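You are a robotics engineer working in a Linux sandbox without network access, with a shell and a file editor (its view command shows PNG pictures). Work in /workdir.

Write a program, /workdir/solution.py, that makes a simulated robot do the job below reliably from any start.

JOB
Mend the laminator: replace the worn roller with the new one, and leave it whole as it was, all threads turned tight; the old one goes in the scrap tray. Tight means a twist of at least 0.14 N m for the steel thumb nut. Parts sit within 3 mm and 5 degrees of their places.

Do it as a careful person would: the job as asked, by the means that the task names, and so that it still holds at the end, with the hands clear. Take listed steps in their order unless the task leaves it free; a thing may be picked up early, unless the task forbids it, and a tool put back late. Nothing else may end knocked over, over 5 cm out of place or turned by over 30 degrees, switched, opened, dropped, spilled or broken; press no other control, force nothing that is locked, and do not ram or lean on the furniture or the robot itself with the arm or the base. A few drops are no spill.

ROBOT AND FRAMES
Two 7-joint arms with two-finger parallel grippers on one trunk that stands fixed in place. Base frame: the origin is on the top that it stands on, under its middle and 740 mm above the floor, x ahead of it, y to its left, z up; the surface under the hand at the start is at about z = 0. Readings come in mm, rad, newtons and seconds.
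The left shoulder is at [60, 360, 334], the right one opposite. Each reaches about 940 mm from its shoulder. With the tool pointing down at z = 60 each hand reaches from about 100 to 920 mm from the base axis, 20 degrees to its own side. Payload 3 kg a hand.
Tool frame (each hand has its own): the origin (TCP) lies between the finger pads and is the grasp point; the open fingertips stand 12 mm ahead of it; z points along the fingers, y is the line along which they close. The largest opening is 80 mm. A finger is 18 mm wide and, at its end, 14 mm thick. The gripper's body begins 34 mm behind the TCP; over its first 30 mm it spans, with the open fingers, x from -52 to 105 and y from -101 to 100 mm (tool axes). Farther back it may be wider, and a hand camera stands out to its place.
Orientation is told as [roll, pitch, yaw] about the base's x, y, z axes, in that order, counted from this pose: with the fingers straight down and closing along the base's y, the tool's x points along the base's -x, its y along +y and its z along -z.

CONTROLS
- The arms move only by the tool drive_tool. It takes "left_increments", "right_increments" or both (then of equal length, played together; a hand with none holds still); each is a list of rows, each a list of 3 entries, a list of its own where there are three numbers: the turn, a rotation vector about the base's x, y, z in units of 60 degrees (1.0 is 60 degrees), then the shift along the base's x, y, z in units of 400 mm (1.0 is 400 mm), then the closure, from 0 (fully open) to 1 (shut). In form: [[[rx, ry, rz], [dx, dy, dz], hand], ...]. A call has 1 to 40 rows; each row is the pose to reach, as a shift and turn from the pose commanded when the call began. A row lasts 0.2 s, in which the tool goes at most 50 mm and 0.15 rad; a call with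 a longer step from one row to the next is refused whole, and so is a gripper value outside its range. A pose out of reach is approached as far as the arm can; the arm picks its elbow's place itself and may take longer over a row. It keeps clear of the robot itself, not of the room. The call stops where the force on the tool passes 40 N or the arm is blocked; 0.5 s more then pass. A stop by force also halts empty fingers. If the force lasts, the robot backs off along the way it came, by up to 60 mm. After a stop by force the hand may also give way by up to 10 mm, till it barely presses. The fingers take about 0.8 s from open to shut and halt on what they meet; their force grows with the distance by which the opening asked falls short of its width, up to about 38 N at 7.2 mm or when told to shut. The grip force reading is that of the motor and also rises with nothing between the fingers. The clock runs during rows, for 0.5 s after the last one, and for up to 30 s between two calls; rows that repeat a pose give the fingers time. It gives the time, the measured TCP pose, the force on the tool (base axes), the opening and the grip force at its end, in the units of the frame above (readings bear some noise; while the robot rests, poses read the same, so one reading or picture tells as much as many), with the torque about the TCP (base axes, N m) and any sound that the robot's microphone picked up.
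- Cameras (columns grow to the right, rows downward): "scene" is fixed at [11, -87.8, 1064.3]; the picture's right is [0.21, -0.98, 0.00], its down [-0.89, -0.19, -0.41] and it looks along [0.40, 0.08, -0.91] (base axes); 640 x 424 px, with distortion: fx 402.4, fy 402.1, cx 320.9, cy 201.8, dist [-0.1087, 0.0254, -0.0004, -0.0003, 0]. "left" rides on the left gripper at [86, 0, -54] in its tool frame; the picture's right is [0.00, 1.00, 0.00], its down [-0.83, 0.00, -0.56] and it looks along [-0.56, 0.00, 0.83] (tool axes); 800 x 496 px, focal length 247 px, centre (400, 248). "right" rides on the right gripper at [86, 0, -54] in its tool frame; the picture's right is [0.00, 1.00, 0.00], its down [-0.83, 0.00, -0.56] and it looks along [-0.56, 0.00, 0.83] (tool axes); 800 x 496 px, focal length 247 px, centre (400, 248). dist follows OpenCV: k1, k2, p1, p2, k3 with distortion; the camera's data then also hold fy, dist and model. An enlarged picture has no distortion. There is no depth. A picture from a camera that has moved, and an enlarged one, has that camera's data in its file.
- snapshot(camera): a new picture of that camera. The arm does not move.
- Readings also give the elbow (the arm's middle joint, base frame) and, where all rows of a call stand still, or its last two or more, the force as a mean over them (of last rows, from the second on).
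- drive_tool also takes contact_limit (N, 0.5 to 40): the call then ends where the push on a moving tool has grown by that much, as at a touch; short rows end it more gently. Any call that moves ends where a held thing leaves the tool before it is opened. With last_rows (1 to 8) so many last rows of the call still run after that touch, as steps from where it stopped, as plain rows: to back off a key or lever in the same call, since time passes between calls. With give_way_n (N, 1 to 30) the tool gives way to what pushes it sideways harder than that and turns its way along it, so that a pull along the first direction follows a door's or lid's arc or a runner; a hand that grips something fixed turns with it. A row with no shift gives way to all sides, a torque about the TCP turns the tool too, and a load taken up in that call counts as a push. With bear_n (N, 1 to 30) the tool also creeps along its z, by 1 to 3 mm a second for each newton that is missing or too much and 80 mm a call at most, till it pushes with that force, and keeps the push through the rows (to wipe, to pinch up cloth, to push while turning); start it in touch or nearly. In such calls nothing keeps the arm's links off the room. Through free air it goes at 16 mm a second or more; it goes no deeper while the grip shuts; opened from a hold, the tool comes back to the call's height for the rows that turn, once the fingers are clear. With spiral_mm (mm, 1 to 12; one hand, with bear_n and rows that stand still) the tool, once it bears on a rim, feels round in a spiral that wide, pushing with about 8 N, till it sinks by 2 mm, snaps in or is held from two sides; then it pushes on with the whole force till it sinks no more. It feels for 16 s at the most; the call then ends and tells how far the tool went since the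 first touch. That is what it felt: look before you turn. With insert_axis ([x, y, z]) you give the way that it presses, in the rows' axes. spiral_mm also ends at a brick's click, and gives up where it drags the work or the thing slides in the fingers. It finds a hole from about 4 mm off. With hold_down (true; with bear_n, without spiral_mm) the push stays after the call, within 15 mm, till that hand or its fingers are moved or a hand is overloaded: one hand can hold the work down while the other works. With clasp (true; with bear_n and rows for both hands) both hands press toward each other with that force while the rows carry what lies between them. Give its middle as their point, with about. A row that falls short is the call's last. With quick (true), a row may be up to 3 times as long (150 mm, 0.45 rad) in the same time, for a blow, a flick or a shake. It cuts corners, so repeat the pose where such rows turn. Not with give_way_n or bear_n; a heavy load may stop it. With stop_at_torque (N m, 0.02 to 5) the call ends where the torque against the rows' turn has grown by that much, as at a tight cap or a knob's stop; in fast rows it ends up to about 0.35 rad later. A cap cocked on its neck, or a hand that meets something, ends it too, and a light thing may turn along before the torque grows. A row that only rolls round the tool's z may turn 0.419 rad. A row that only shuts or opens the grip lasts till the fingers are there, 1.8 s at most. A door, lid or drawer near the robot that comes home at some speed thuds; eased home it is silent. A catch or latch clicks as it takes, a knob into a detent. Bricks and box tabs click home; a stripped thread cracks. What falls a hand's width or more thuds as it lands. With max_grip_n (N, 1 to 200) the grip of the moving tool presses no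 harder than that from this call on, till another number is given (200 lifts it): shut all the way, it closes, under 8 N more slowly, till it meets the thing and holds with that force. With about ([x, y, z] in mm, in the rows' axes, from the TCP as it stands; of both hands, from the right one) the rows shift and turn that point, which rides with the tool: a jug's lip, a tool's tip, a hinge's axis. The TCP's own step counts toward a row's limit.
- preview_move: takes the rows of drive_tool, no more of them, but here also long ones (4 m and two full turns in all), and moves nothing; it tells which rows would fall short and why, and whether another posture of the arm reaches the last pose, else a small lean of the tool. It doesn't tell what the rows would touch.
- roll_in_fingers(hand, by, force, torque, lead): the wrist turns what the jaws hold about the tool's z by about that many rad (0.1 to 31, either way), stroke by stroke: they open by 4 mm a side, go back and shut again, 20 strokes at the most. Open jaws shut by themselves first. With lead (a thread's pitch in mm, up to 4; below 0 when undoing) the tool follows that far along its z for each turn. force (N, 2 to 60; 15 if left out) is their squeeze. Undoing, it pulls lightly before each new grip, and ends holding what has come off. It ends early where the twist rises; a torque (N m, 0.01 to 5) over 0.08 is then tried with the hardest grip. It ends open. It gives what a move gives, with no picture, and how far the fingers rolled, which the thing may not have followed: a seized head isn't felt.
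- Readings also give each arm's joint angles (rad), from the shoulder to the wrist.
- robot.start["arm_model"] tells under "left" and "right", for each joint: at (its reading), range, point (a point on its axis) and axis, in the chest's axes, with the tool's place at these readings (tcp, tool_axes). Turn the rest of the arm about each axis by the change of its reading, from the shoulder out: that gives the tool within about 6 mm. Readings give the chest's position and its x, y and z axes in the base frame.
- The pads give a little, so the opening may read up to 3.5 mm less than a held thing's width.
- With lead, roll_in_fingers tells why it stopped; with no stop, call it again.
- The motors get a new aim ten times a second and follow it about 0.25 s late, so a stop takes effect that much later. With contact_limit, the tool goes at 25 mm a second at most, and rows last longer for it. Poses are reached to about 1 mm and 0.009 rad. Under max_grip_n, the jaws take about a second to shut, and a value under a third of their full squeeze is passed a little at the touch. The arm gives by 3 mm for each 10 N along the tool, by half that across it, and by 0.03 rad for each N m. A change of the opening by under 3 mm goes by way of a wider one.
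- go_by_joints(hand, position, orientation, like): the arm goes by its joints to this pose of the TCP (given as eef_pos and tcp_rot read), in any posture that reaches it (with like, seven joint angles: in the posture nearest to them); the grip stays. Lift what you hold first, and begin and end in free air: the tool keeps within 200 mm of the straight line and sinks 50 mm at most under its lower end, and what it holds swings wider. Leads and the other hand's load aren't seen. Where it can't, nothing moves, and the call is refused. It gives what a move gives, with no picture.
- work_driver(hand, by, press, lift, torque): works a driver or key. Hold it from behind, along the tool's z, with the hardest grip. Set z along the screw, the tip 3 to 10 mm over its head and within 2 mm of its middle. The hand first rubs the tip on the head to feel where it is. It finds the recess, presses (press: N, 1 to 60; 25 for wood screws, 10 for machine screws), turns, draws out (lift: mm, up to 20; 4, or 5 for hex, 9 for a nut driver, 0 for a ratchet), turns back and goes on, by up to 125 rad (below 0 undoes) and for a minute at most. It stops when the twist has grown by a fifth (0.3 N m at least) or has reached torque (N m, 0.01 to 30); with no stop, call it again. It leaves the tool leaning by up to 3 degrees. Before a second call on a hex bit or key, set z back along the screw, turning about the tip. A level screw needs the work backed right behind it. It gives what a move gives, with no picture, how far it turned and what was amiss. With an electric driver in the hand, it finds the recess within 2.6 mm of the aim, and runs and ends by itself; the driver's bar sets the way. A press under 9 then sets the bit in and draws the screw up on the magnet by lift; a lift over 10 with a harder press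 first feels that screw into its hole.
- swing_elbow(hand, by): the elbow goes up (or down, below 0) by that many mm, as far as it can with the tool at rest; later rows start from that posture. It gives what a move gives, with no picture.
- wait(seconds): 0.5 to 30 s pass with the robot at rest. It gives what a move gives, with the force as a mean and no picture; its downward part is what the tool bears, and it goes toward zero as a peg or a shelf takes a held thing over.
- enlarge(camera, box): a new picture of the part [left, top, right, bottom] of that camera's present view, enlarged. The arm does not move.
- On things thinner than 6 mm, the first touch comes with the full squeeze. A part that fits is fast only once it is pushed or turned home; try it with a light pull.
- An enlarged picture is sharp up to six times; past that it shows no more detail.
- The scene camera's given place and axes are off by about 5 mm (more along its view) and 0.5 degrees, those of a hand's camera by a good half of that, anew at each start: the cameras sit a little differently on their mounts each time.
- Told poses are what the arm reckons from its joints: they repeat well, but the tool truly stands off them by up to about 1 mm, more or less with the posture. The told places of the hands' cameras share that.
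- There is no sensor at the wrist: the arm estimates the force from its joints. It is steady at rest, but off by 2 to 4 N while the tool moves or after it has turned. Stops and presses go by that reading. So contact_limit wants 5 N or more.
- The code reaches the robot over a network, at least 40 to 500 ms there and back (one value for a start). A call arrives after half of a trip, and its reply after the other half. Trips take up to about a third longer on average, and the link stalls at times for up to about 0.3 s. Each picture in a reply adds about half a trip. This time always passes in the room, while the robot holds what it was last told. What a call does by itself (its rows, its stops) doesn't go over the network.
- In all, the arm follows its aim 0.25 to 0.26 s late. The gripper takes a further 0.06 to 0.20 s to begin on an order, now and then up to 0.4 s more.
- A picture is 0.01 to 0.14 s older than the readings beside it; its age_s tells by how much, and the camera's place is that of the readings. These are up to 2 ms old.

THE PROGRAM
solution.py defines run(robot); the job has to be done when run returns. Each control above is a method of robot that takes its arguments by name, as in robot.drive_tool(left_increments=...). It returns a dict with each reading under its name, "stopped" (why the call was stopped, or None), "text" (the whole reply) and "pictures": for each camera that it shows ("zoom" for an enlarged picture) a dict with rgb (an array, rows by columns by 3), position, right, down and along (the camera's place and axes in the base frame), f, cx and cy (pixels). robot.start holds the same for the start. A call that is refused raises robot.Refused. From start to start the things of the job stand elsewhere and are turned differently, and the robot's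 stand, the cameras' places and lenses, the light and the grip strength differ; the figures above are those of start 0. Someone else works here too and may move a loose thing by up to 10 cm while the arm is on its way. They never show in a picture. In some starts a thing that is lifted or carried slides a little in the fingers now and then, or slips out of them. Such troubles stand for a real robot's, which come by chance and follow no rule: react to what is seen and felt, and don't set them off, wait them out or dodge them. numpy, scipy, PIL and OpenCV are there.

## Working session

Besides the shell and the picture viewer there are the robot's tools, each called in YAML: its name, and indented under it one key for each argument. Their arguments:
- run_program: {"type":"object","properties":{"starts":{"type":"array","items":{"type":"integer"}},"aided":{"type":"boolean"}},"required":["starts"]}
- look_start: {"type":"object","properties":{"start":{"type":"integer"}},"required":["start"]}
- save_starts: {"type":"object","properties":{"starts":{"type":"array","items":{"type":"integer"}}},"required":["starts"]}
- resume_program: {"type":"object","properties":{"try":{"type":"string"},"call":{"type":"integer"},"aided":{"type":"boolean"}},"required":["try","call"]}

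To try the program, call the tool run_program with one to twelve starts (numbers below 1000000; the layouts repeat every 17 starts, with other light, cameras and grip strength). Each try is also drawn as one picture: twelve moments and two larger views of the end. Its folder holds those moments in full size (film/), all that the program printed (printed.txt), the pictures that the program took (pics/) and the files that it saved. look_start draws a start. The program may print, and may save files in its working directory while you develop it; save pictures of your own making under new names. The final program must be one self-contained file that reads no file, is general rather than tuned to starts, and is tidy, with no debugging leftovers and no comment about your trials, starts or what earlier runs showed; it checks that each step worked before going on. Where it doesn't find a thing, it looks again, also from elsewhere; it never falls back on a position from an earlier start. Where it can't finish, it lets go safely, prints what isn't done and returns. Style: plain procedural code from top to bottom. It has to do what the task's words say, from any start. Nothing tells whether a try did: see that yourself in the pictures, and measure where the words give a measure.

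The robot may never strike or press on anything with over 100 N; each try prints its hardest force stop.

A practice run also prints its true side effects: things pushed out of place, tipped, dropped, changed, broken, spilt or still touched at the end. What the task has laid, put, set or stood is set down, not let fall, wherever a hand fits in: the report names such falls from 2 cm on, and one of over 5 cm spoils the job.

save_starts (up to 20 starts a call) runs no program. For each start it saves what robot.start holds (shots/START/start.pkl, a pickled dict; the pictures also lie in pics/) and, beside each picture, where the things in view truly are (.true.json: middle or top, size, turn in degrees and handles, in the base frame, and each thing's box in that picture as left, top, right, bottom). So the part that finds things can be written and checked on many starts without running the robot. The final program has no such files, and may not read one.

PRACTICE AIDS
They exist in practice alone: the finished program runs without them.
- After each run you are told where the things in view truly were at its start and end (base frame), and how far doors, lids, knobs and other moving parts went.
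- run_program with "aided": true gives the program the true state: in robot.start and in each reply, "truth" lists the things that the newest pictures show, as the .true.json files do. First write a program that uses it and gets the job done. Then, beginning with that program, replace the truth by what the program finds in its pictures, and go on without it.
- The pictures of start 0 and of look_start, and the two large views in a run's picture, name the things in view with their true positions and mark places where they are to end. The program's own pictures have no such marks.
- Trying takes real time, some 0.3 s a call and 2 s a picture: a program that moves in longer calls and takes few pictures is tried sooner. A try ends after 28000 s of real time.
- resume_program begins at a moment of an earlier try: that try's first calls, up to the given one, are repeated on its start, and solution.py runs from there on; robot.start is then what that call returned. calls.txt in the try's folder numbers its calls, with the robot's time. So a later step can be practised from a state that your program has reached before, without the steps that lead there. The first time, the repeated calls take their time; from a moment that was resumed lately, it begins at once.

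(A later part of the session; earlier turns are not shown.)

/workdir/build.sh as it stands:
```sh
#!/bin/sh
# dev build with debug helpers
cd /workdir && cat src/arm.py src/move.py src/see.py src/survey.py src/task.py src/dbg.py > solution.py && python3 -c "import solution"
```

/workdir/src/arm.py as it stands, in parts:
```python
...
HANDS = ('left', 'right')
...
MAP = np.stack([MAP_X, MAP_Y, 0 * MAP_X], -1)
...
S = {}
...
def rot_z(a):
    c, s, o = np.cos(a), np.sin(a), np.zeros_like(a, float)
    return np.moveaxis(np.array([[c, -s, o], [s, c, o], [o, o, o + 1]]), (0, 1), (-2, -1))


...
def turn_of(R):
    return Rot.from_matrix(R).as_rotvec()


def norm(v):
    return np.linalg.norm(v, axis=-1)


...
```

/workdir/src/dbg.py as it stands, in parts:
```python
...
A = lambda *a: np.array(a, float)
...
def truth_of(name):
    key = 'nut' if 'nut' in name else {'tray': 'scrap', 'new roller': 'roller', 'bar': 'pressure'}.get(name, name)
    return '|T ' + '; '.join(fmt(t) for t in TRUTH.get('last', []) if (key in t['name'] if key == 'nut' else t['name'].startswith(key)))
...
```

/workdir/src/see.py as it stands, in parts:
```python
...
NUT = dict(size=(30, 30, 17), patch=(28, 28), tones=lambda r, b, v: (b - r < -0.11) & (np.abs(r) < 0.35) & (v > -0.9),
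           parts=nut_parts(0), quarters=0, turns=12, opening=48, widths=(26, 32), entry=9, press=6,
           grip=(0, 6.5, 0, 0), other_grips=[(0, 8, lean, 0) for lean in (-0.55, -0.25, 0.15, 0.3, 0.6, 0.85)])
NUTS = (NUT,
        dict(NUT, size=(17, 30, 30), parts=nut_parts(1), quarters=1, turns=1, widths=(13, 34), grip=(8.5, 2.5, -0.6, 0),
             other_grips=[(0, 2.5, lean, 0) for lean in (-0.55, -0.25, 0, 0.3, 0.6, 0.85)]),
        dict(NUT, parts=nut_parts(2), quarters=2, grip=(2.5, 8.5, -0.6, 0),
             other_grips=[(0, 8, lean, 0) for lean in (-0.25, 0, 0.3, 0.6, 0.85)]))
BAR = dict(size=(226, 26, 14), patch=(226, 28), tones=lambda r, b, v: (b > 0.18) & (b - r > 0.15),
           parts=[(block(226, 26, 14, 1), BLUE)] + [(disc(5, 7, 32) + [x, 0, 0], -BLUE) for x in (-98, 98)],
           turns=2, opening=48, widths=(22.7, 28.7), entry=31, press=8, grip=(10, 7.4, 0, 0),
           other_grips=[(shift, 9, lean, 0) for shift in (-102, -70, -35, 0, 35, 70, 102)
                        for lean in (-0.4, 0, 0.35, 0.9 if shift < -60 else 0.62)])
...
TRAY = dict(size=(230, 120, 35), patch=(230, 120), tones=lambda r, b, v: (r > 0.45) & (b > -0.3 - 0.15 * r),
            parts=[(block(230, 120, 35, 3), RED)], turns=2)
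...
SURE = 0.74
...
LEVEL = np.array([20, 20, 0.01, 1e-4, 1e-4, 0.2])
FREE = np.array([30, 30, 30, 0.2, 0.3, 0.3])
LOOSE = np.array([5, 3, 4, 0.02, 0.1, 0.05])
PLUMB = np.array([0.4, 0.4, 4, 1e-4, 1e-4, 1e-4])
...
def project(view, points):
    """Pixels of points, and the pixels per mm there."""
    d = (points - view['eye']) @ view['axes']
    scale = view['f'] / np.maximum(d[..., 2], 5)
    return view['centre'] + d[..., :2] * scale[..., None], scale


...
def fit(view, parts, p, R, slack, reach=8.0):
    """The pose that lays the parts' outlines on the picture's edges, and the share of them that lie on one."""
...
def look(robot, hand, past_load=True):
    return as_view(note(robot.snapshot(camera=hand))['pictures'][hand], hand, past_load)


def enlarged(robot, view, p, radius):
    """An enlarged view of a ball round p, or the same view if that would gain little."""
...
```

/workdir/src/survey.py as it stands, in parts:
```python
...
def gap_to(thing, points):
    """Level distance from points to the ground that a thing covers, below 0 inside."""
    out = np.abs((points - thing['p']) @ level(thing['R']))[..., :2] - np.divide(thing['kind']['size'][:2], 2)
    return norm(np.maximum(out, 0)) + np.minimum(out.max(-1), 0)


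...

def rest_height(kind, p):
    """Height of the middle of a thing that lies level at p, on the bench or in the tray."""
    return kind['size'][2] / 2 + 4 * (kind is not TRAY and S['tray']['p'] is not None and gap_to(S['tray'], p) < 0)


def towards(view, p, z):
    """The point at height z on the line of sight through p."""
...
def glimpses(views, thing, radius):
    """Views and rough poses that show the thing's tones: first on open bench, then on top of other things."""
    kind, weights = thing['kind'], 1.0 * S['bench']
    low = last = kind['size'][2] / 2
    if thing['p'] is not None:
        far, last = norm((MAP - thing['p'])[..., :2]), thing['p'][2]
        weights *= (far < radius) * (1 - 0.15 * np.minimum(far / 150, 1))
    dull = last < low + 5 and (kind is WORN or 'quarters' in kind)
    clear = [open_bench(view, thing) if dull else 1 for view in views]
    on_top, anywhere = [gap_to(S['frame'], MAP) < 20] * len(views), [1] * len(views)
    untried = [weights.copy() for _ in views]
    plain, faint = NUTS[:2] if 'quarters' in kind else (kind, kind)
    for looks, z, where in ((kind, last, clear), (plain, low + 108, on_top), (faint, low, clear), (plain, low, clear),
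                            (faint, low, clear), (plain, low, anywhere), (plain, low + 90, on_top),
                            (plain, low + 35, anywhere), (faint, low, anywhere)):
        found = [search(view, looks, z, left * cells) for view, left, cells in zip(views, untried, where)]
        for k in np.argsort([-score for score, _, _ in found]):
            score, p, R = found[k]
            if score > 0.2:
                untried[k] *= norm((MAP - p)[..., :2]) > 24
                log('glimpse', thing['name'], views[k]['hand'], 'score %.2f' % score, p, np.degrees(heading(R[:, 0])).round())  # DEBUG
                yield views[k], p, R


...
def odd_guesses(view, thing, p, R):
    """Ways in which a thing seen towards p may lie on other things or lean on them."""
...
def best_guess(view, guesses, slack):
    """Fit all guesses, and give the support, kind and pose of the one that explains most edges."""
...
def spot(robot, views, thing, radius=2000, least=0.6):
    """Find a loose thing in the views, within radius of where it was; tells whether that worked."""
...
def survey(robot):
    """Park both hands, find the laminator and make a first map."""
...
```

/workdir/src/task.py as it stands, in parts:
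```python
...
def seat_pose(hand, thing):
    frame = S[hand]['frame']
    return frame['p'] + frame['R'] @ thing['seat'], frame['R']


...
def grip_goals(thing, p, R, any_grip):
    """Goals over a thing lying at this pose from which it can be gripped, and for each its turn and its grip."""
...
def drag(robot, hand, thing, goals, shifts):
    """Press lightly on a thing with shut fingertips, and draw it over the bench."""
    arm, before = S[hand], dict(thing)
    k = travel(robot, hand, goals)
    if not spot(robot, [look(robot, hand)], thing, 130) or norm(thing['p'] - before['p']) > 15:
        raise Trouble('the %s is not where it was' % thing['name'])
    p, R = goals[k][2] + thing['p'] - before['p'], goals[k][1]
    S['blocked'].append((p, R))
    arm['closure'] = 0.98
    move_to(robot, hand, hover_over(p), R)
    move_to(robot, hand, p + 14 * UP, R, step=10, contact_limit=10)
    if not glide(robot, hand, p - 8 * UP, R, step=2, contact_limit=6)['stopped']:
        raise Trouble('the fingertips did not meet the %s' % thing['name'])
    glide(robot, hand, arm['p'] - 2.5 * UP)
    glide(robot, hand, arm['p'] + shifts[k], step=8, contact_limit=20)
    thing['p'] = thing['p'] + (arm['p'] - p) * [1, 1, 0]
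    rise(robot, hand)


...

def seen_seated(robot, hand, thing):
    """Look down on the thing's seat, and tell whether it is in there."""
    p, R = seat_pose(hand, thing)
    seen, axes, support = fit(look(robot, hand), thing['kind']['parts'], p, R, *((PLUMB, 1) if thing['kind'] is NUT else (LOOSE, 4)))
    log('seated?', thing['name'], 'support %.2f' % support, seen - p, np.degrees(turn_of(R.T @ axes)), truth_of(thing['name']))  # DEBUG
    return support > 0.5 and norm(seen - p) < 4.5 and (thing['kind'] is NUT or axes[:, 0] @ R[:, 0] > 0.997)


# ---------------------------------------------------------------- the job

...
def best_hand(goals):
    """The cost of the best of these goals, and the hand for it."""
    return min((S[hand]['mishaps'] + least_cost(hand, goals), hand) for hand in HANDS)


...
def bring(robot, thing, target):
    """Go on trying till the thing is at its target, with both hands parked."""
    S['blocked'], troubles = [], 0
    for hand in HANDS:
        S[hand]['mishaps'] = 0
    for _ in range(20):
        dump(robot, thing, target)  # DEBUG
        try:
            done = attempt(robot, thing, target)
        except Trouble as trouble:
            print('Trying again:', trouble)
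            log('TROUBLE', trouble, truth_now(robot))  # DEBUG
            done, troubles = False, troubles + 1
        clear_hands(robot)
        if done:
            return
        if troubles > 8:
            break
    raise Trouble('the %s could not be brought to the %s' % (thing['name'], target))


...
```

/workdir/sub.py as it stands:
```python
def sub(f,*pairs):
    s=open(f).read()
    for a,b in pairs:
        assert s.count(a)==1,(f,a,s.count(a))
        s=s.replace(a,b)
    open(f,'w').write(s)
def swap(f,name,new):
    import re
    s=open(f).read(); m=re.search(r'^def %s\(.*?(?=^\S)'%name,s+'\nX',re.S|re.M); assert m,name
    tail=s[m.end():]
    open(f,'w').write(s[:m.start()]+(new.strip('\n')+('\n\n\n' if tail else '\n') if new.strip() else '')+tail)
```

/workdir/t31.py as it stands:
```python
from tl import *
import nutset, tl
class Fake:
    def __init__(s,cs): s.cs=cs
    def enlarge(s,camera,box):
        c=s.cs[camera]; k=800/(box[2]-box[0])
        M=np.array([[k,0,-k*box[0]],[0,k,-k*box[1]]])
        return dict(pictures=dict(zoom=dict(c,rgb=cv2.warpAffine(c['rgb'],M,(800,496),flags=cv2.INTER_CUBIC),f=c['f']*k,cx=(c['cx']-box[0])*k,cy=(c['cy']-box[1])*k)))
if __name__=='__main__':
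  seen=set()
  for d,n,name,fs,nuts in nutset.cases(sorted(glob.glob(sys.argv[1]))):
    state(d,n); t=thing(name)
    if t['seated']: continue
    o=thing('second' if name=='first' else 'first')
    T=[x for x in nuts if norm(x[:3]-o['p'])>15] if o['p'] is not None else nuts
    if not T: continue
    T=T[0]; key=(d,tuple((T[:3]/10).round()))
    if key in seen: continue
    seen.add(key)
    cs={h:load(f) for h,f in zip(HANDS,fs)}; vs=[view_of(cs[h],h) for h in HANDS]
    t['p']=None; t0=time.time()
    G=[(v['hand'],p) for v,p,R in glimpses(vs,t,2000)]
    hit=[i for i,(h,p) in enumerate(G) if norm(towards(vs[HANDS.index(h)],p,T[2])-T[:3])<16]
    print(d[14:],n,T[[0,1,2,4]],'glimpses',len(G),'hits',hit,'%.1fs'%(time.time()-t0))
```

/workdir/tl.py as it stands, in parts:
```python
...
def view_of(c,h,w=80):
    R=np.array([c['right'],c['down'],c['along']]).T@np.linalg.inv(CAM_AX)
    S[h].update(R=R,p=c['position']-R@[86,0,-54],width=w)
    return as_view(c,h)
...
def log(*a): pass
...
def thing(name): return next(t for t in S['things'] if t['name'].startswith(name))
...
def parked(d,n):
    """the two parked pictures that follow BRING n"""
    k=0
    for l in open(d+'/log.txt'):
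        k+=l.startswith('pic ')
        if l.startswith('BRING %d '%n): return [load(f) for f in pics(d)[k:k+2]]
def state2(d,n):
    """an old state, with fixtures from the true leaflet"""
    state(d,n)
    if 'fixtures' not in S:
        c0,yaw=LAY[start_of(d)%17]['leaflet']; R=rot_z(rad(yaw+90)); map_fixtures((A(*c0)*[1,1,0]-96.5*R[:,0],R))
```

```bash
cd /workdir; cat tl.py; cat t45.py; ls runs | tail -30; ls runs/029_start100
```

```text
import json,glob,pickle,time,sys,os
for f in ('arm','move','see','survey','task','dbg'):
    if os.path.exists(f'src/{f}.py'): exec(open(f'src/{f}.py').read())
from lay import LAY
def load(f):
    c=json.load(open(f[:-4]+'.json')); c={k:(np.array(v) if isinstance(v,list) else v) for k,v in c.items()}
    c['rgb']=cv2.imread(f)[...,::-1].copy(); return c
def sample(c,P):
    u=proj(c,P).astype(np.float32)
    return cv2.remap(c['rgb'],u[...,0],u[...,1],cv2.INTER_LINEAR)
def survey_pics(d):
    return [load(sorted(glob.glob(f'{d}/pics/*_{h}.png'))[1]) for h in HANDS]
def start_of(d): return int(d.split('start')[-1])
def setup(d):
    read_arms(pickle.load(open(f'shots/{start_of(d)%17}/start.pkl','rb')))
    vs=[]
    for h,c in zip(HANDS,survey_pics(d)):
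        S[h]['bench_tones']=np.zeros(3,np.float32); v=view_of(c,h)
        near=MAP[(MAP_X[:,0]>150)&(MAP_X[:,0]<450)][:,np.abs(MAP_Y[0])<450]
        S[h]['bench_tones']=np.median(tones_at(v,project(v,near)[0]),(0,1)).astype(np.float32)
        vs.append(view_of(c,h))
    return vs
def draw(c,v,parts,p,R,im=None):
    im=c['rgb'][...,::-1].copy() if im is None else im
    for k,t in parts:
        for u in outline(v,k,p,R)[1]: cv2.circle(im,tuple(int(round(a*16)) for a in u),14,(0,255,0),-1,cv2.LINE_AA,4)
    return im
def yaw_err(R,y): return (np.degrees(heading(R[:,0]))-y+90)%180-90

CAM_AX=np.array([[0,1,0],[-0.8277,0,-0.5612],[-0.5612,0,0.8277]]).T
def view_of(c,h,w=80):
    R=np.array([c['right'],c['down'],c['along']]).T@np.linalg.inv(CAM_AX)
    S[h].update(R=R,p=c['position']-R@[86,0,-54],width=w)
    return as_view(c,h)
def show(c,v,things=(),sc=1):
    im=c['rgb'][...,::-1].copy()
    cs,_=cv2.findContours(v['open'],cv2.RETR_LIST,cv2.CHAIN_APPROX_NONE); cv2.drawContours(im,cs,-1,(0,0,255),1)
    im=cv2.resize(im,None,fx=sc,fy=sc,interpolation=cv2.INTER_CUBIC)
    for parts,p,R in things:
        for u in visible_outlines(v,parts,p,R)[1]: cv2.circle(im,tuple(int(round(((a+.5)*sc-.5)*16)) for a in u),14,(0,255,0),-1,cv2.LINE_AA,4)
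    return im
import re
def events(d,*keys):
    """(picture file, hand, width, log line) for log lines that start with one of keys"""
    out=[]; last=None
    files=pics(d)
    n=-1
    for l in open(d+'/log.txt'):
        if l.startswith('pic '):
            n+=1; a=l.split(); last=(files[n],a[2],float(a[4]) if a[4]!='None' else 80)
            assert a[2] in files[n]
        elif l.startswith(keys): out.append(last+(l.strip(),))
    return out
def nums(s): return np.array([float(x) for x in re.findall(r'-?\d+\.?\d*(?:e-?\d+)?',s)])
def restore(d):
    read_arms(pickle.load(open(f'shots/{start_of(d)%17}/start.pkl','rb')))
    L=[l for l in open(d+'/log.txt') if l.startswith('MOUNT')]
    if L:
        for l in L:
            h,v=l.split(None,2)[1:]; v=json.loads(v); S[h].update(mount=A(*v[0]),bench_tones=np.array(v[1],np.float32),frame=dict(kind=MACHINE,p=A(*v[2]),R=np.array(v[3])))
        return
    cache=d+'/cal.pkl'
    if not os.path.exists(cache):
        vs=setup(d); P=A(*LAY[start_of(d)%17]['pressure bar'][0]); S['frame']=dict(kind=MACHINE,p=P,R=rot_z(-np.pi/2)); o={}
        for h in HANDS:
            views=[view_of(load(f),h) for f in sorted(glob.glob(f'{d}/pics/*_{h}.png'))[3:7]]
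            m,fr,n=fit_mount(views,np.array([nut_pixels(v) for v in views])); o[h]=dict(mount=m,frame=dict(p=fr['p'],R=fr['R']),bench_tones=S[h]['bench_tones'])
        pickle.dump(o,open(cache,'wb'))
    for h,v in pickle.load(open(cache,'rb')).items(): S[h].update(v)
def log(*a): pass
def state(d,n):
    S.clear(); undump(open(f'{d}/state_{n:03d}.bin','rb').read())
def thing(name): return next(t for t in S['things'] if t['name'].startswith(name))
def pics(d): return sorted((f for f in glob.glob(d+'/pics/*.png') if not os.path.basename(f).startswith('000')),key=lambda f:int(os.path.basename(f).split('_')[0]))
def brings(d): return [l.split() for l in open(d+'/log.txt') if l.startswith('BRING')]
def parked(d,n):
    """the two parked pictures that follow BRING n"""
    k=0
    for l in open(d+'/log.txt'):
        k+=l.startswith('pic ')
        if l.startswith('BRING %d '%n): return [load(f) for f in pics(d)[k:k+2]]
def state2(d,n):
    """an old state, with fixtures from the true leaflet"""
    state(d,n)
    if 'fixtures' not in S:
        c0,yaw=LAY[start_of(d)%17]['leaflet']; R=rot_z(rad(yaw+90)); map_fixtures((A(*c0)*[1,1,0]-96.5*R[:,0],R))
from tl import *
from t31 import Fake
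import tl
d='runs/028_start7'; n=145; state2(d,n); t=thing('second')
cs=dict(zip(HANDS,parked(d,n))); vs=[view_of(cs[h],h) for h in HANDS]
ims=[]
bar=thing('bar')
for h,v in zip(HANDS,vs):
    u=project(v,A(319,-60,110))[0].astype(int); ims.append(cv2.resize(cs[h]['rgb'][u[1]-50:u[1]+50,u[0]-80:u[0]+80,::-1],None,fx=4,fy=4,interpolation=cv2.INTER_CUBIC))
    for z in (116.5,123):
      w=1.0*(gap_to(bar,MAP)<0)
      for i in range(3):
        sc,p,R=search(v,NUT,z,w); w=w*(norm((MAP-p)[...,:2])>24); print(h,z,'%.2f'%sc,p,end=' | ')
      print()
    z=enlarged(Fake(cs),v,A(319,-98,123),45); print(best_pose(z,t,A(319,-98,120),np.eye(3))[::2])
cv2.imwrite('m.png',np.hstack(ims))
027_start7
027_start8
027_start9
028_start0
028_start10
028_start11
028_start12
028_start13
028_start14
028_start3
028_start4
028_start5
028_start6
028_start7
028_start9
029_start100
029_start101
029_start102
029_start103
029_start104
029_start105
029_start106
029_start107
029_start108
029_start109
029_start110
029_start111
030_start4
031_start4
032_start4
calls.txt
film
film.png
log.txt
pics
printed.txt
solution.py
state_053.bin
state_082.bin
state_110.bin
state_1149.bin
state_140.bin
state_297.bin
state_461.bin
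state_606.bin
state_771.bin
state_839.bin
state_987.bin
```

```bash
cd /workdir; cat > t46.py <<'E'
from tl import *
from t31 import Fake
d='runs/028_start7'; n=145; state2(d,n); t=thing('second')
cs=dict(zip(HANDS,parked(d,n))); vs=[view_of(cs[h],h) for h in HANDS]
ims=[]
for h,v in zip(HANDS,vs):
    z=enlarged(Fake(cs),v,A(319,-98,123),45)
    res=[]
    for k in range(24):
        p,R,s=fit(z,NUTS[1]['parts'],A(319,-98,123),rot_z(k*np.pi/12),LEVEL,12); res.append((round(s,2),k,p.round(0).tolist()))
    print(h,sorted(res)[::-1][:4])
    print(best_guess(z,odd_guesses(z,t,A(319,-98,120),np.eye(3)),FREE)[::2])
    u=project(v,A(319,-98,120))[0].astype(int); ims.append(cv2.resize(cs[h]['rgb'][u[1]-30:u[1]+30,u[0]-40:u[0]+40,::-1],None,fx=8,fy=8,interpolation=cv2.INTER_CUBIC))
cv2.imwrite('m.png',np.hstack(ims))
E
python3 t46.py; grep -n "CHAOS\|TROUBLE" runs/028_start7/log.txt | cut -c1-400 | head; cat t31.py | head -20
```

```text
left [(np.float64(0.69), 19, [318.0, -96.0, 123.0]), (np.float64(0.68), 21, [318.0, -96.0, 123.0]), (np.float64(0.67), 20, [318.0, -96.0, 123.0]), (np.float64(0.64), 18, [318.0, -97.0, 123.0])]
(np.float64(0.6473988439306358), array([320.99, -66.63, 157.98]))
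right [(np.float64(0.75), 19, [319.0, -95.0, 123.0]), (np.float64(0.74), 20, [320.0, -94.0, 123.0]), (np.float64(0.71), 21, [319.0, -94.0, 123.0]), (np.float64(0.69), 0, [329.0, -95.0, 123.0])]
(np.float64(0.6991150442477876), array([329.02, -98.71, 130.71]))
92:TROUBLE the right arm found no clear way |T roller [434, -286, 19] y51.0 t0 z[0.0, 38.0]; pressu [319, -30, 101] y-90.0 t0 z[94.0, 108.0]; steel  [318, 68, 165] y-54.0 t0 z[156.0, 174.0]; steel  [319, -128, 117] y-90.0 t0 z[108.0, 125.0]; worn r [319, -30, 75] y-90.0 t0 z[56.0, 94.0]; scrap [261, 275, 4] y-78.0 tNone zNone; scrap  [261, 275, 18] y-78.0 t0 z[0.0, 35.0]
172:CHAOS top second nut [328.7 -70.4 189.2] 0.0
174:TROUBLE CHAOS top second nut |T roller [434, -286, 19] y51.0 t0 z[0.0, 38.0]; pressu [319, -30, 101] y-90.0 t0 z[94.0, 108.0]; steel  [432, 416, 9] y40.0 t0 z[0.0, 17.0]; steel  [319, -98, 123] y28.0 t90 z[106.0, 140.0]; worn r [319, -30, 75] y-90.0 t0 z[56.0, 94.0]; scrap [261, 275, 4] y-78.0 tNone zNone; scrap  [261, 275, 18] y-78.0 t0 z[0.0, 35.0]
677:TROUBLE the left arm found no clear way |T roller [434, -286, 19] y51.0 t0 z[0.0, 38.0]; pressu [319, -30, 101] y-90.0 t0 z[94.0, 108.0]; steel  [432, 416, 9] y40.0 t0 z[0.0, 17.0]; steel  [319, -98, 123] y28.0 t90 z[106.0, 140.0]; worn r [319, -30, 75] y-90.0 t0 z[56.0, 94.0]; scrap [261, 275, 4] y-78.0 tNone zNone
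1213:TROUBLE the left arm found no clear way |T roller [434, -286, 19] y51.0 t0 z[0.0, 38.0]; pressu [319, -30, 101] y-90.0 t0 z[94.0, 108.0]; steel  [432, 416, 9] y40.0 t0 z[0.0, 17.0]; steel  [319, -98, 123] y28.0 t90 z[106.0, 140.0]; worn r [319, -30, 75] y-90.0 t0 z[56.0, 94.0]; scrap [261, 275, 4] y-78.0 tNone zNone
1749:TROUBLE the left arm found no clear way |T roller [434, -286, 19] y51.0 t0 z[0.0, 38.0]; pressu [319, -30, 101] y-90.0 t0 z[94.0, 108.0]; steel  [432, 416, 9] y40.0 t0 z[0.0, 17.0]; steel  [319, -98, 123] y28.0 t90 z[106.0, 140.0]; worn r [319, -30, 75] y-90.0 t0 z[56.0, 94.0]; scrap [261, 275, 4] y-78.0 tNone zNone
2075:TROUBLE the fingers did not get down round the second nut |T roller [434, -286, 19] y51.0 t0 z[0.0, 38.0]; pressu [319, -30, 101] y-90.0 t0 z[94.0, 108.0]; steel  [432, 416, 9] y40.0 t0 z[0.0, 17.0]; steel  [319, -98, 123] y28.0 t90 z[106.0, 140.0]; worn r [319, -30, 75] y-90.0 t0 z[56.0, 94.0]; scrap [261, 275, 4] y-78.0 tNone zNone
2591:TROUBLE the second nut is not where it was |T roller [434, -286, 19] y51.0 t0 z[0.0, 38.0]; pressu [319, -30, 101] y-90.0 t0 z[94.0, 108.0]; steel  [432, 416, 9] y40.0 t0 z[0.0, 17.0]; worn r [319, -30, 75] y-90.0 t0 z[56.0, 94.0]; scrap [261, 275, 4] y-78.0 tNone zNone
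3039:TROUBLE the left arm found no clear way |T roller [434, -286, 19] y51.0 t0 z[0.0, 38.0]; pressu [319, -30, 101] y-90.0 t0 z[94.0, 108.0]; steel  [432, 416, 9] y40.0 t0 z[0.0, 17.0]; steel  [319, -98, 123] y28.0 t90 z[106.0, 140.0]; worn r [319, -30, 75] y-90.0 t0 z[56.0, 94.0]; scrap [261, 275, 4] y-78.0 tNone zNone
3567:TROUBLE the left arm found no clear way |T roller [434, -286, 19] y51.0 t0 z[0.0, 38.0]; pressu [319, -30, 101] y-90.0 t0 z[94.0, 108.0]; steel  [432, 416, 9] y40.0 t0 z[0.0, 17.0]; steel  [319, -98, 123] y28.0 t90 z[106.0, 140.0]; worn r [319, -30, 75] y-90.0 t0 z[56.0, 94.0]; scrap [261, 275, 4] y-78.0 tNone zNone
from tl import *
import nutset, tl
class Fake:
    def __init__(s,cs): s.cs=cs
    def enlarge(s,camera,box):
        c=s.cs[camera]; k=800/(box[2]-box[0])
        M=np.array([[k,0,-k*box[0]],[0,k,-k*box[1]]])
        return dict(pictures=dict(zoom=dict(c,rgb=cv2.warpAffine(c['rgb'],M,(800,496),flags=cv2.INTER_CUBIC),f=c['f']*k,cx=(c['cx']-box[0])*k,cy=(c['cy']-box[1])*k)))
if __name__=='__main__':
  seen=set()
  for d,n,name,fs,nuts in nutset.cases(sorted(glob.glob(sys.argv[1]))):
    state(d,n); t=thing(name)
    if t['seated']: continue
    o=thing('second' if name=='first' else 'first')
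    T=[x for x in nuts if norm(x[:3]-o['p'])>15] if o['p'] is not None else nuts
    if not T: continue
    T=T[0]; key=(d,tuple((T[:3]/10).round()))
    if key in seen: continue
    seen.add(key)
    cs={h:load(f) for h,f in zip(HANDS,fs)}; vs=[view_of(cs[h],h) for h in HANDS]
```

View /workdir/m.png

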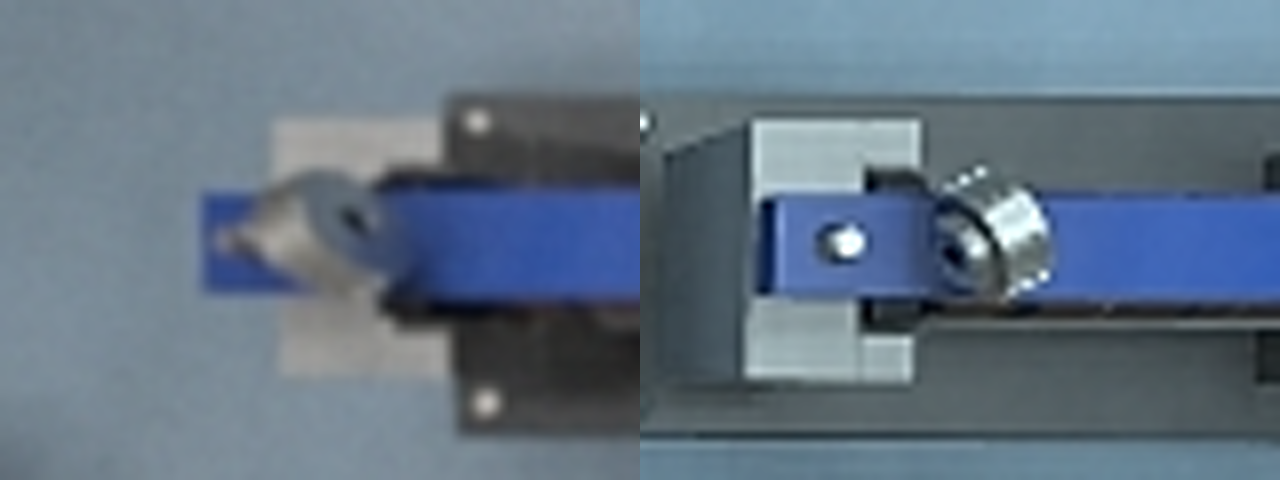

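```bash
cd /workdir; cat > e6.py <<'E'
from sub import *
swap('src/survey.py','rest_height','''def rest_height(kind, p):
    """Height of the middle of a thing that lies level at p: on the bench, in the tray or, for a nut, on the bar."""
    if 'quarters' in kind and p[2] > 112:
        return kind['size'][2] / 2 + 108
    return kind['size'][2] / 2 + 4 * (kind is not TRAY and S['tray']['p'] is not None and gap_to(S['tray'], p) < 0)
''')
sub('src/survey.py',
("""    untried = [weights.copy() for _ in views]
""","""    on_bar = [gap_to(dict(S['frame'], kind=BAR), MAP) < 0] * len(views)
    untried = [weights.copy() for _ in views]
"""),
("""    for looks, z, where in ((kind, last, clear), (plain, low + 108, on_top), (faint, low, clear), (plain, low, clear),
                            (faint, low, clear), (plain, low, anywhere), (plain, low + 90, on_top),
                            (plain, low + 35, anywhere), (faint, low, anywhere)):
""","""    for looks, z, where in ((kind, last, clear), (plain, low + 108, on_top), (faint, low, clear), (plain, low, clear),
                            (faint, low, clear), (plain, low, anywhere), (plain, low + 112, on_bar), (plain, low + 90, on_top),
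                            (plain, low + 35, anywhere), (plain, low + 112, on_bar), (faint, low, anywhere)):
"""))
swap('src/task.py','seen_seated','''def seen_seated(robot, hand, thing):
    """Look down on the thing's seat, and tell whether it is in there."""
    (p, R), view, parts = seat_pose(hand, thing), look(robot, hand), thing['kind']['parts']
    seen, axes, support = fit(view, parts, p, R, *((PLUMB, 1) if thing['kind'] is NUT else (LEVEL, 4)))
    if thing['kind'] is not NUT:
        seen, axes, support = max((seen, axes, support + 0.05), fit(view, parts, p, R, LOOSE, 4), key=lambda found: found[2])
    log('seated?', thing['name'], 'support %.2f' % support, seen - p, np.degrees(turn_of(R.T @ axes)), truth_of(thing['name']))  # DEBUG
    return support > 0.5 and norm(seen - p) < 4.5 and (thing['kind'] is NUT or axes[:, 0] @ R[:, 0] > 0.997)
''')
sub('src/task.py',
("done, troubles = False, troubles + 1","done, troubles = False, troubles + (3 if 'not to be seen' in str(trouble) else 1)"),
("arm['p'] + shifts[k], step=8, contact_limit=20","arm['p'] + shifts[k], step=4, contact_limit=20"))
E
cp -r src old/src_030; python3 e6.py && ./build.sh
cat > t47.py <<'E'
from tl import *
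from t31 import Fake
import tl
tl.log=lambda *a: print(*[x for x in a]) if a[0] in('glimpse','level','odd') else None
d='runs/028_start7'; n=145; state2(d,n); t=thing('second')
cs=dict(zip(HANDS,parked(d,n))); vs=[view_of(cs[h],h) for h in HANDS]
print(t['p'],t['seated'])
for least in (SURE,.55):
    print(spot(Fake(cs),vs,t,least=least),t['p'],t['kind']['quarters'],t['R'][:,0])
    if t['p'][2]>100: break
S['blocked']=[]
for h in HANDS: S[h]['mishaps']=0
print(best_hand(grip_goals(t,t['p'],t['R'],True)[0]))
E
python3 t47.py | cut -c1-150 | tail -70
```

```text
glimpse second nut left score 0.81 [ 349.33 -138.67    8.5 ] 0.0
level second nut support 0.41 1 [ 360.58 -129.11   15.  ] 1.9 |T 
odd second nut support 0.57 1 [ 334.12 -225.59  -90.98] [166.8   0. ]
glimpse second nut right score 0.74 [354.67  85.33   8.5 ] 0.0
level second nut support 0.49 1 [362.87  80.71  15.  ] 3.9 |T 
odd second nut support 0.54 1 [344.16  39.77  71.  ] [16.1  0. ]
False [328.7 -70.4   8.5] 0 [0.76 0.65 0.  ]
level second nut support 0.64 1 [335.54 -63.65  15.  ] -173.9 |T 
odd second nut support 0.58 1 [330.35 -99.72  88.94] [-8.9  0. ]
glimpse second nut left score 0.61 [  48.   -498.67    8.5 ] 0.0
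level second nut support 0.00 1 [  59.3 -485.7   15. ] -120.0 |T 
odd second nut support 0.00 0 [  51.   -508.67    8.5 ] [60.  34.4]
glimpse second nut right score 0.57 [349.33 610.67   8.5 ] 0.0
level second nut support 0.11 1 [356.04 604.85  15.  ] 104.0 |T 
odd second nut support 0.53 0 [351.06 587.23  24.87] [-100.7   32. ]
glimpse second nut right score 0.76 [349.33 -42.67 116.5 ] 0.0
level second nut support 0.65 1 [343.08 -37.47 123.  ] -177.7 |T 
odd second nut support 0.62 1 [338.23  38.81 -14.82] [-167.5    0. ]
glimpse second nut left score 0.73 [349.33  -2.67 116.5 ] 0.0
level second nut support 0.53 1 [339.28  -7.03 123.  ] -4.7 |T 
odd second nut support 0.59 1 [335.6  -87.39  13.83] [-4.7  0. ]
glimpse second nut left score 0.67 [ 674.67 -456.      8.5 ] 0.0
level second nut support 0.33 1 [ 663.2  -473.02   15.  ] 29.7 |T 
odd second nut support 0.51 1 [ 740.28 -629.74 -114.37] [-131.3   34.9]
glimpse second nut right score 0.49 [-56.   106.67   8.5 ] 0.0
level second nut support 0.22 1 [-37.45 100.18  15.  ] 89.7 |T 
odd second nut support 0.47 1 [-61.06 121.71  -6.57] [  1.3 -39.7]
glimpse second nut right score 0.55 [378.67 610.67   8.5 ] 0.0
level second nut support 0.12 1 [369.03 605.47  15.  ] 96.3 |T 
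odd second nut support 0.64 0 [365.27 660.42 -19.73] [-90.5  31.7]
glimpse second nut left score 0.43 [  56.   -474.67    8.5 ] 0.0
level second nut support 0.00 1 [  67.21 -465.96   15.  ] -120.0 |T 
odd second nut support 0.00 0 [  63.   -478.67    8.5 ] [-120.    34.4]
glimpse second nut left score 0.59 [ 386.67 -362.67    8.5 ] 0.0
level second nut support 0.63 1 [ 377.45 -346.64   15.  ] 177.9 |T 
odd second nut support 0.74 1 [ 378.76 -493.96 -117.28] [0. 0.]
glimpse second nut right score 0.44 [432.   394.67   8.5 ] 0.0
level second nut support 0.19 1 [425.48 403.29  15.  ] -5.8 |T 
odd second nut support 0.41 1 [425.58 323.63  81.24] [-70.6 -27.6]
glimpse second nut left score 0.79 [432.  416.    8.5] 0.0
level second nut support 1.00 0 [432.51 416.77   8.5 ] 89.9 |T 
glimpse second nut right score 0.77 [346.67 -96.     8.5 ] 0.0
level second nut support 0.70 1 [ 359.35 -104.05   15.  ] -179.7 |T 
odd second nut support 0.71 1 [360.67 -90.83 -21.13] [-179.8    0. ]
glimpse second nut left score 0.45 [330.67 -90.67 120.5 ] 0.0
level second nut support 0.69 1 [318.34 -96.4  123.  ] -59.6 |T 
odd second nut support 0.63 1 [321.49 -60.33 165.2 ] [-63.6   0. ]
glimpse second nut right score 0.35 [309.33 -93.33 120.5 ] 0.0
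level second nut support 0.74 1 [319.7  -94.46 123.  ] -60.9 |T 
odd second nut support 0.65 1 [ 320.33 -107.59  151.77] [-70.6  -9.9]
glimpse second nut right score 0.76 [ 352.  -128.    98.5] 0.0
level second nut support 0.70 1 [360.98 -99.32  15.  ] 174.7 |T 
odd second nut support 0.66 1 [ 361.15 -103.07   34.02] [-1.  0.]
glimpse second nut left score 0.63 [349.33  21.33  98.5 ] 0.0
level second nut support 0.54 1 [337.22 -18.7   15.  ] 165.2 |T 
odd second nut support 0.54 1 [337.25 -18.98  14.22] [163.4   0. ]
glimpse second nut left score 0.78 [349.33 -53.33  43.5 ] 0.0
level second nut support 0.55 1 [337.4  -82.13  15.  ] -4.8 |T 
odd second nut support 0.52 1 [ 335.77 -107.88  -30.32] [-6.1  0. ]
glimpse second nut right score 0.71 [352.    0.   43.5] 0.0
level second nut support 0.66 1 [339.91  20.86  15.  ] -166.3 |T 
odd second nut support 0.65 1 [336.6   62.78 -54.78] [-159.9    0. ]
glimpse second nut left score 0.81 [ 349.33 -138.67    8.5 ] 0.0
level second nut support 0.41 1 [ 360.58 -129.11   15.  ] 1.9 |T 
odd second nut support 0.57 1 [ 334.12 -225.59  -90.98] [166.8   0. ]
glimpse second nut right score 0.74 [354.67  85.33   8.5 ] 0.0
level second nut support 0.49 1 [362.87  80.71  15.  ] 3.9 |T 
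odd second nut support 0.54 1 [344.16  39.77  71.  ] [16.1  0. ]
True [319.7  -94.46 123.  ] 1 [ 0.49 -0.87  0.  ]
(np.float64(1.2504995837053068), 'left')
```

```bash
cd /workdir; cat > e7.py <<'E'
from sub import *
sub('src/survey.py',
("""def rest_height(kind, p):""","""def over_bar(points):
    return gap_to(dict(S['frame'], kind=BAR), points) < 0


def rest_height(kind, p):"""),
("if 'quarters' in kind and p[2] > 112:","if 'quarters' in kind and p[2] > 112 and over_bar(p):"),
("""    on_top, anywhere = [gap_to(S['frame'], MAP) < 20] * len(views), [1] * len(views)
    on_bar = [gap_to(dict(S['frame'], kind=BAR), MAP) < 0] * len(views)
""","""    on_top, on_bar, anywhere = ([cells] * len(views) for cells in (gap_to(S['frame'], MAP) < 20, over_bar(MAP), 1))
"""))
E
python3 e7.py && ./build.sh; python3 t47.py | tail -2; sed -n 20,40p t31.py; cat nutset.py | head -30
```

```text
True [319.7  -94.46 123.  ] 1 [ 0.49 -0.87  0.  ]
(np.float64(1.2504995837053068), 'left')
    cs={h:load(f) for h,f in zip(HANDS,fs)}; vs=[view_of(cs[h],h) for h in HANDS]
    t['p']=None; t0=time.time()
    G=[(v['hand'],p) for v,p,R in glimpses(vs,t,2000)]
    hit=[i for i,(h,p) in enumerate(G) if norm(towards(vs[HANDS.index(h)],p,T[2])-T[:3])<16]
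    print(d[14:],n,T[[0,1,2,4]],'glimpses',len(G),'hits',hit,'%.1fs'%(time.time()-t0))
# collects (dir, state no, picture files, true loose nuts) for parked views right after each BRING
from tl import *
def cases(dirs):
    for d in dirs:
        files=pics(d)
        L=open(d+'/log.txt').read().split('\n'); n=-1
        for i,l in enumerate(L):
            if l.startswith('pic '): n+=1
            if l.startswith('BRING') and 'nut' in l and L[i+1].startswith('pic') and L[i+2].startswith('pic'):
                j=next((k for k in range(i+1,len(L)) if L[k].startswith(('STEP','BRING'))),len(L))
                T=[x for x in L[max(0,i-40):j] if '|T' in x and 'steel' in x]
                T2=[x for x in L[i:j] if '|T' in x and 'steel' in x]
                if not T2: continue
                nuts=[nums(x) for x in T2[0].split('|T')[1].split(';') if 'steel' in x]
                yield d,int(l.split()[1]),l.split()[2],files[n+1:n+3],nuts
if __name__=='__main__':
    ims=[]; seen=set()
    for d,n,name,fs,nuts in cases(sorted(glob.glob('runs/027_start*'))):
        for t in nuts:
            key=(d,tuple((t[:3]/10).round()))
            if t[2]<100 and t[4]>20 and key not in seen:
                seen.add(key); state(d,n); row=[]
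                for h,f in zip(HANDS,fs):
                    c=load(f); v=view_of(c,h); u=project(v,t[:3])[0]
                    row.append(cv2.resize(cv2.getRectSubPix(c['rgb'][...,::-1].copy(),(40,40),tuple(u.astype(float))),None,fx=5,fy=5,interpolation=cv2.INTER_CUBIC))
                im=np.hstack(row); cv2.putText(im,'%s/%d t%d %s'%(d[14:],n,t[4],t[:3].astype(int)),(2,14),0,.5,(0,255,255),1); ims.append(im)
    while len(ims)%4: ims.append(0*ims[0])
    cv2.imwrite('m.png',np.vstack([np.hstack(ims[i:i+4]) for i in range(0,len(ims),4)]))
```

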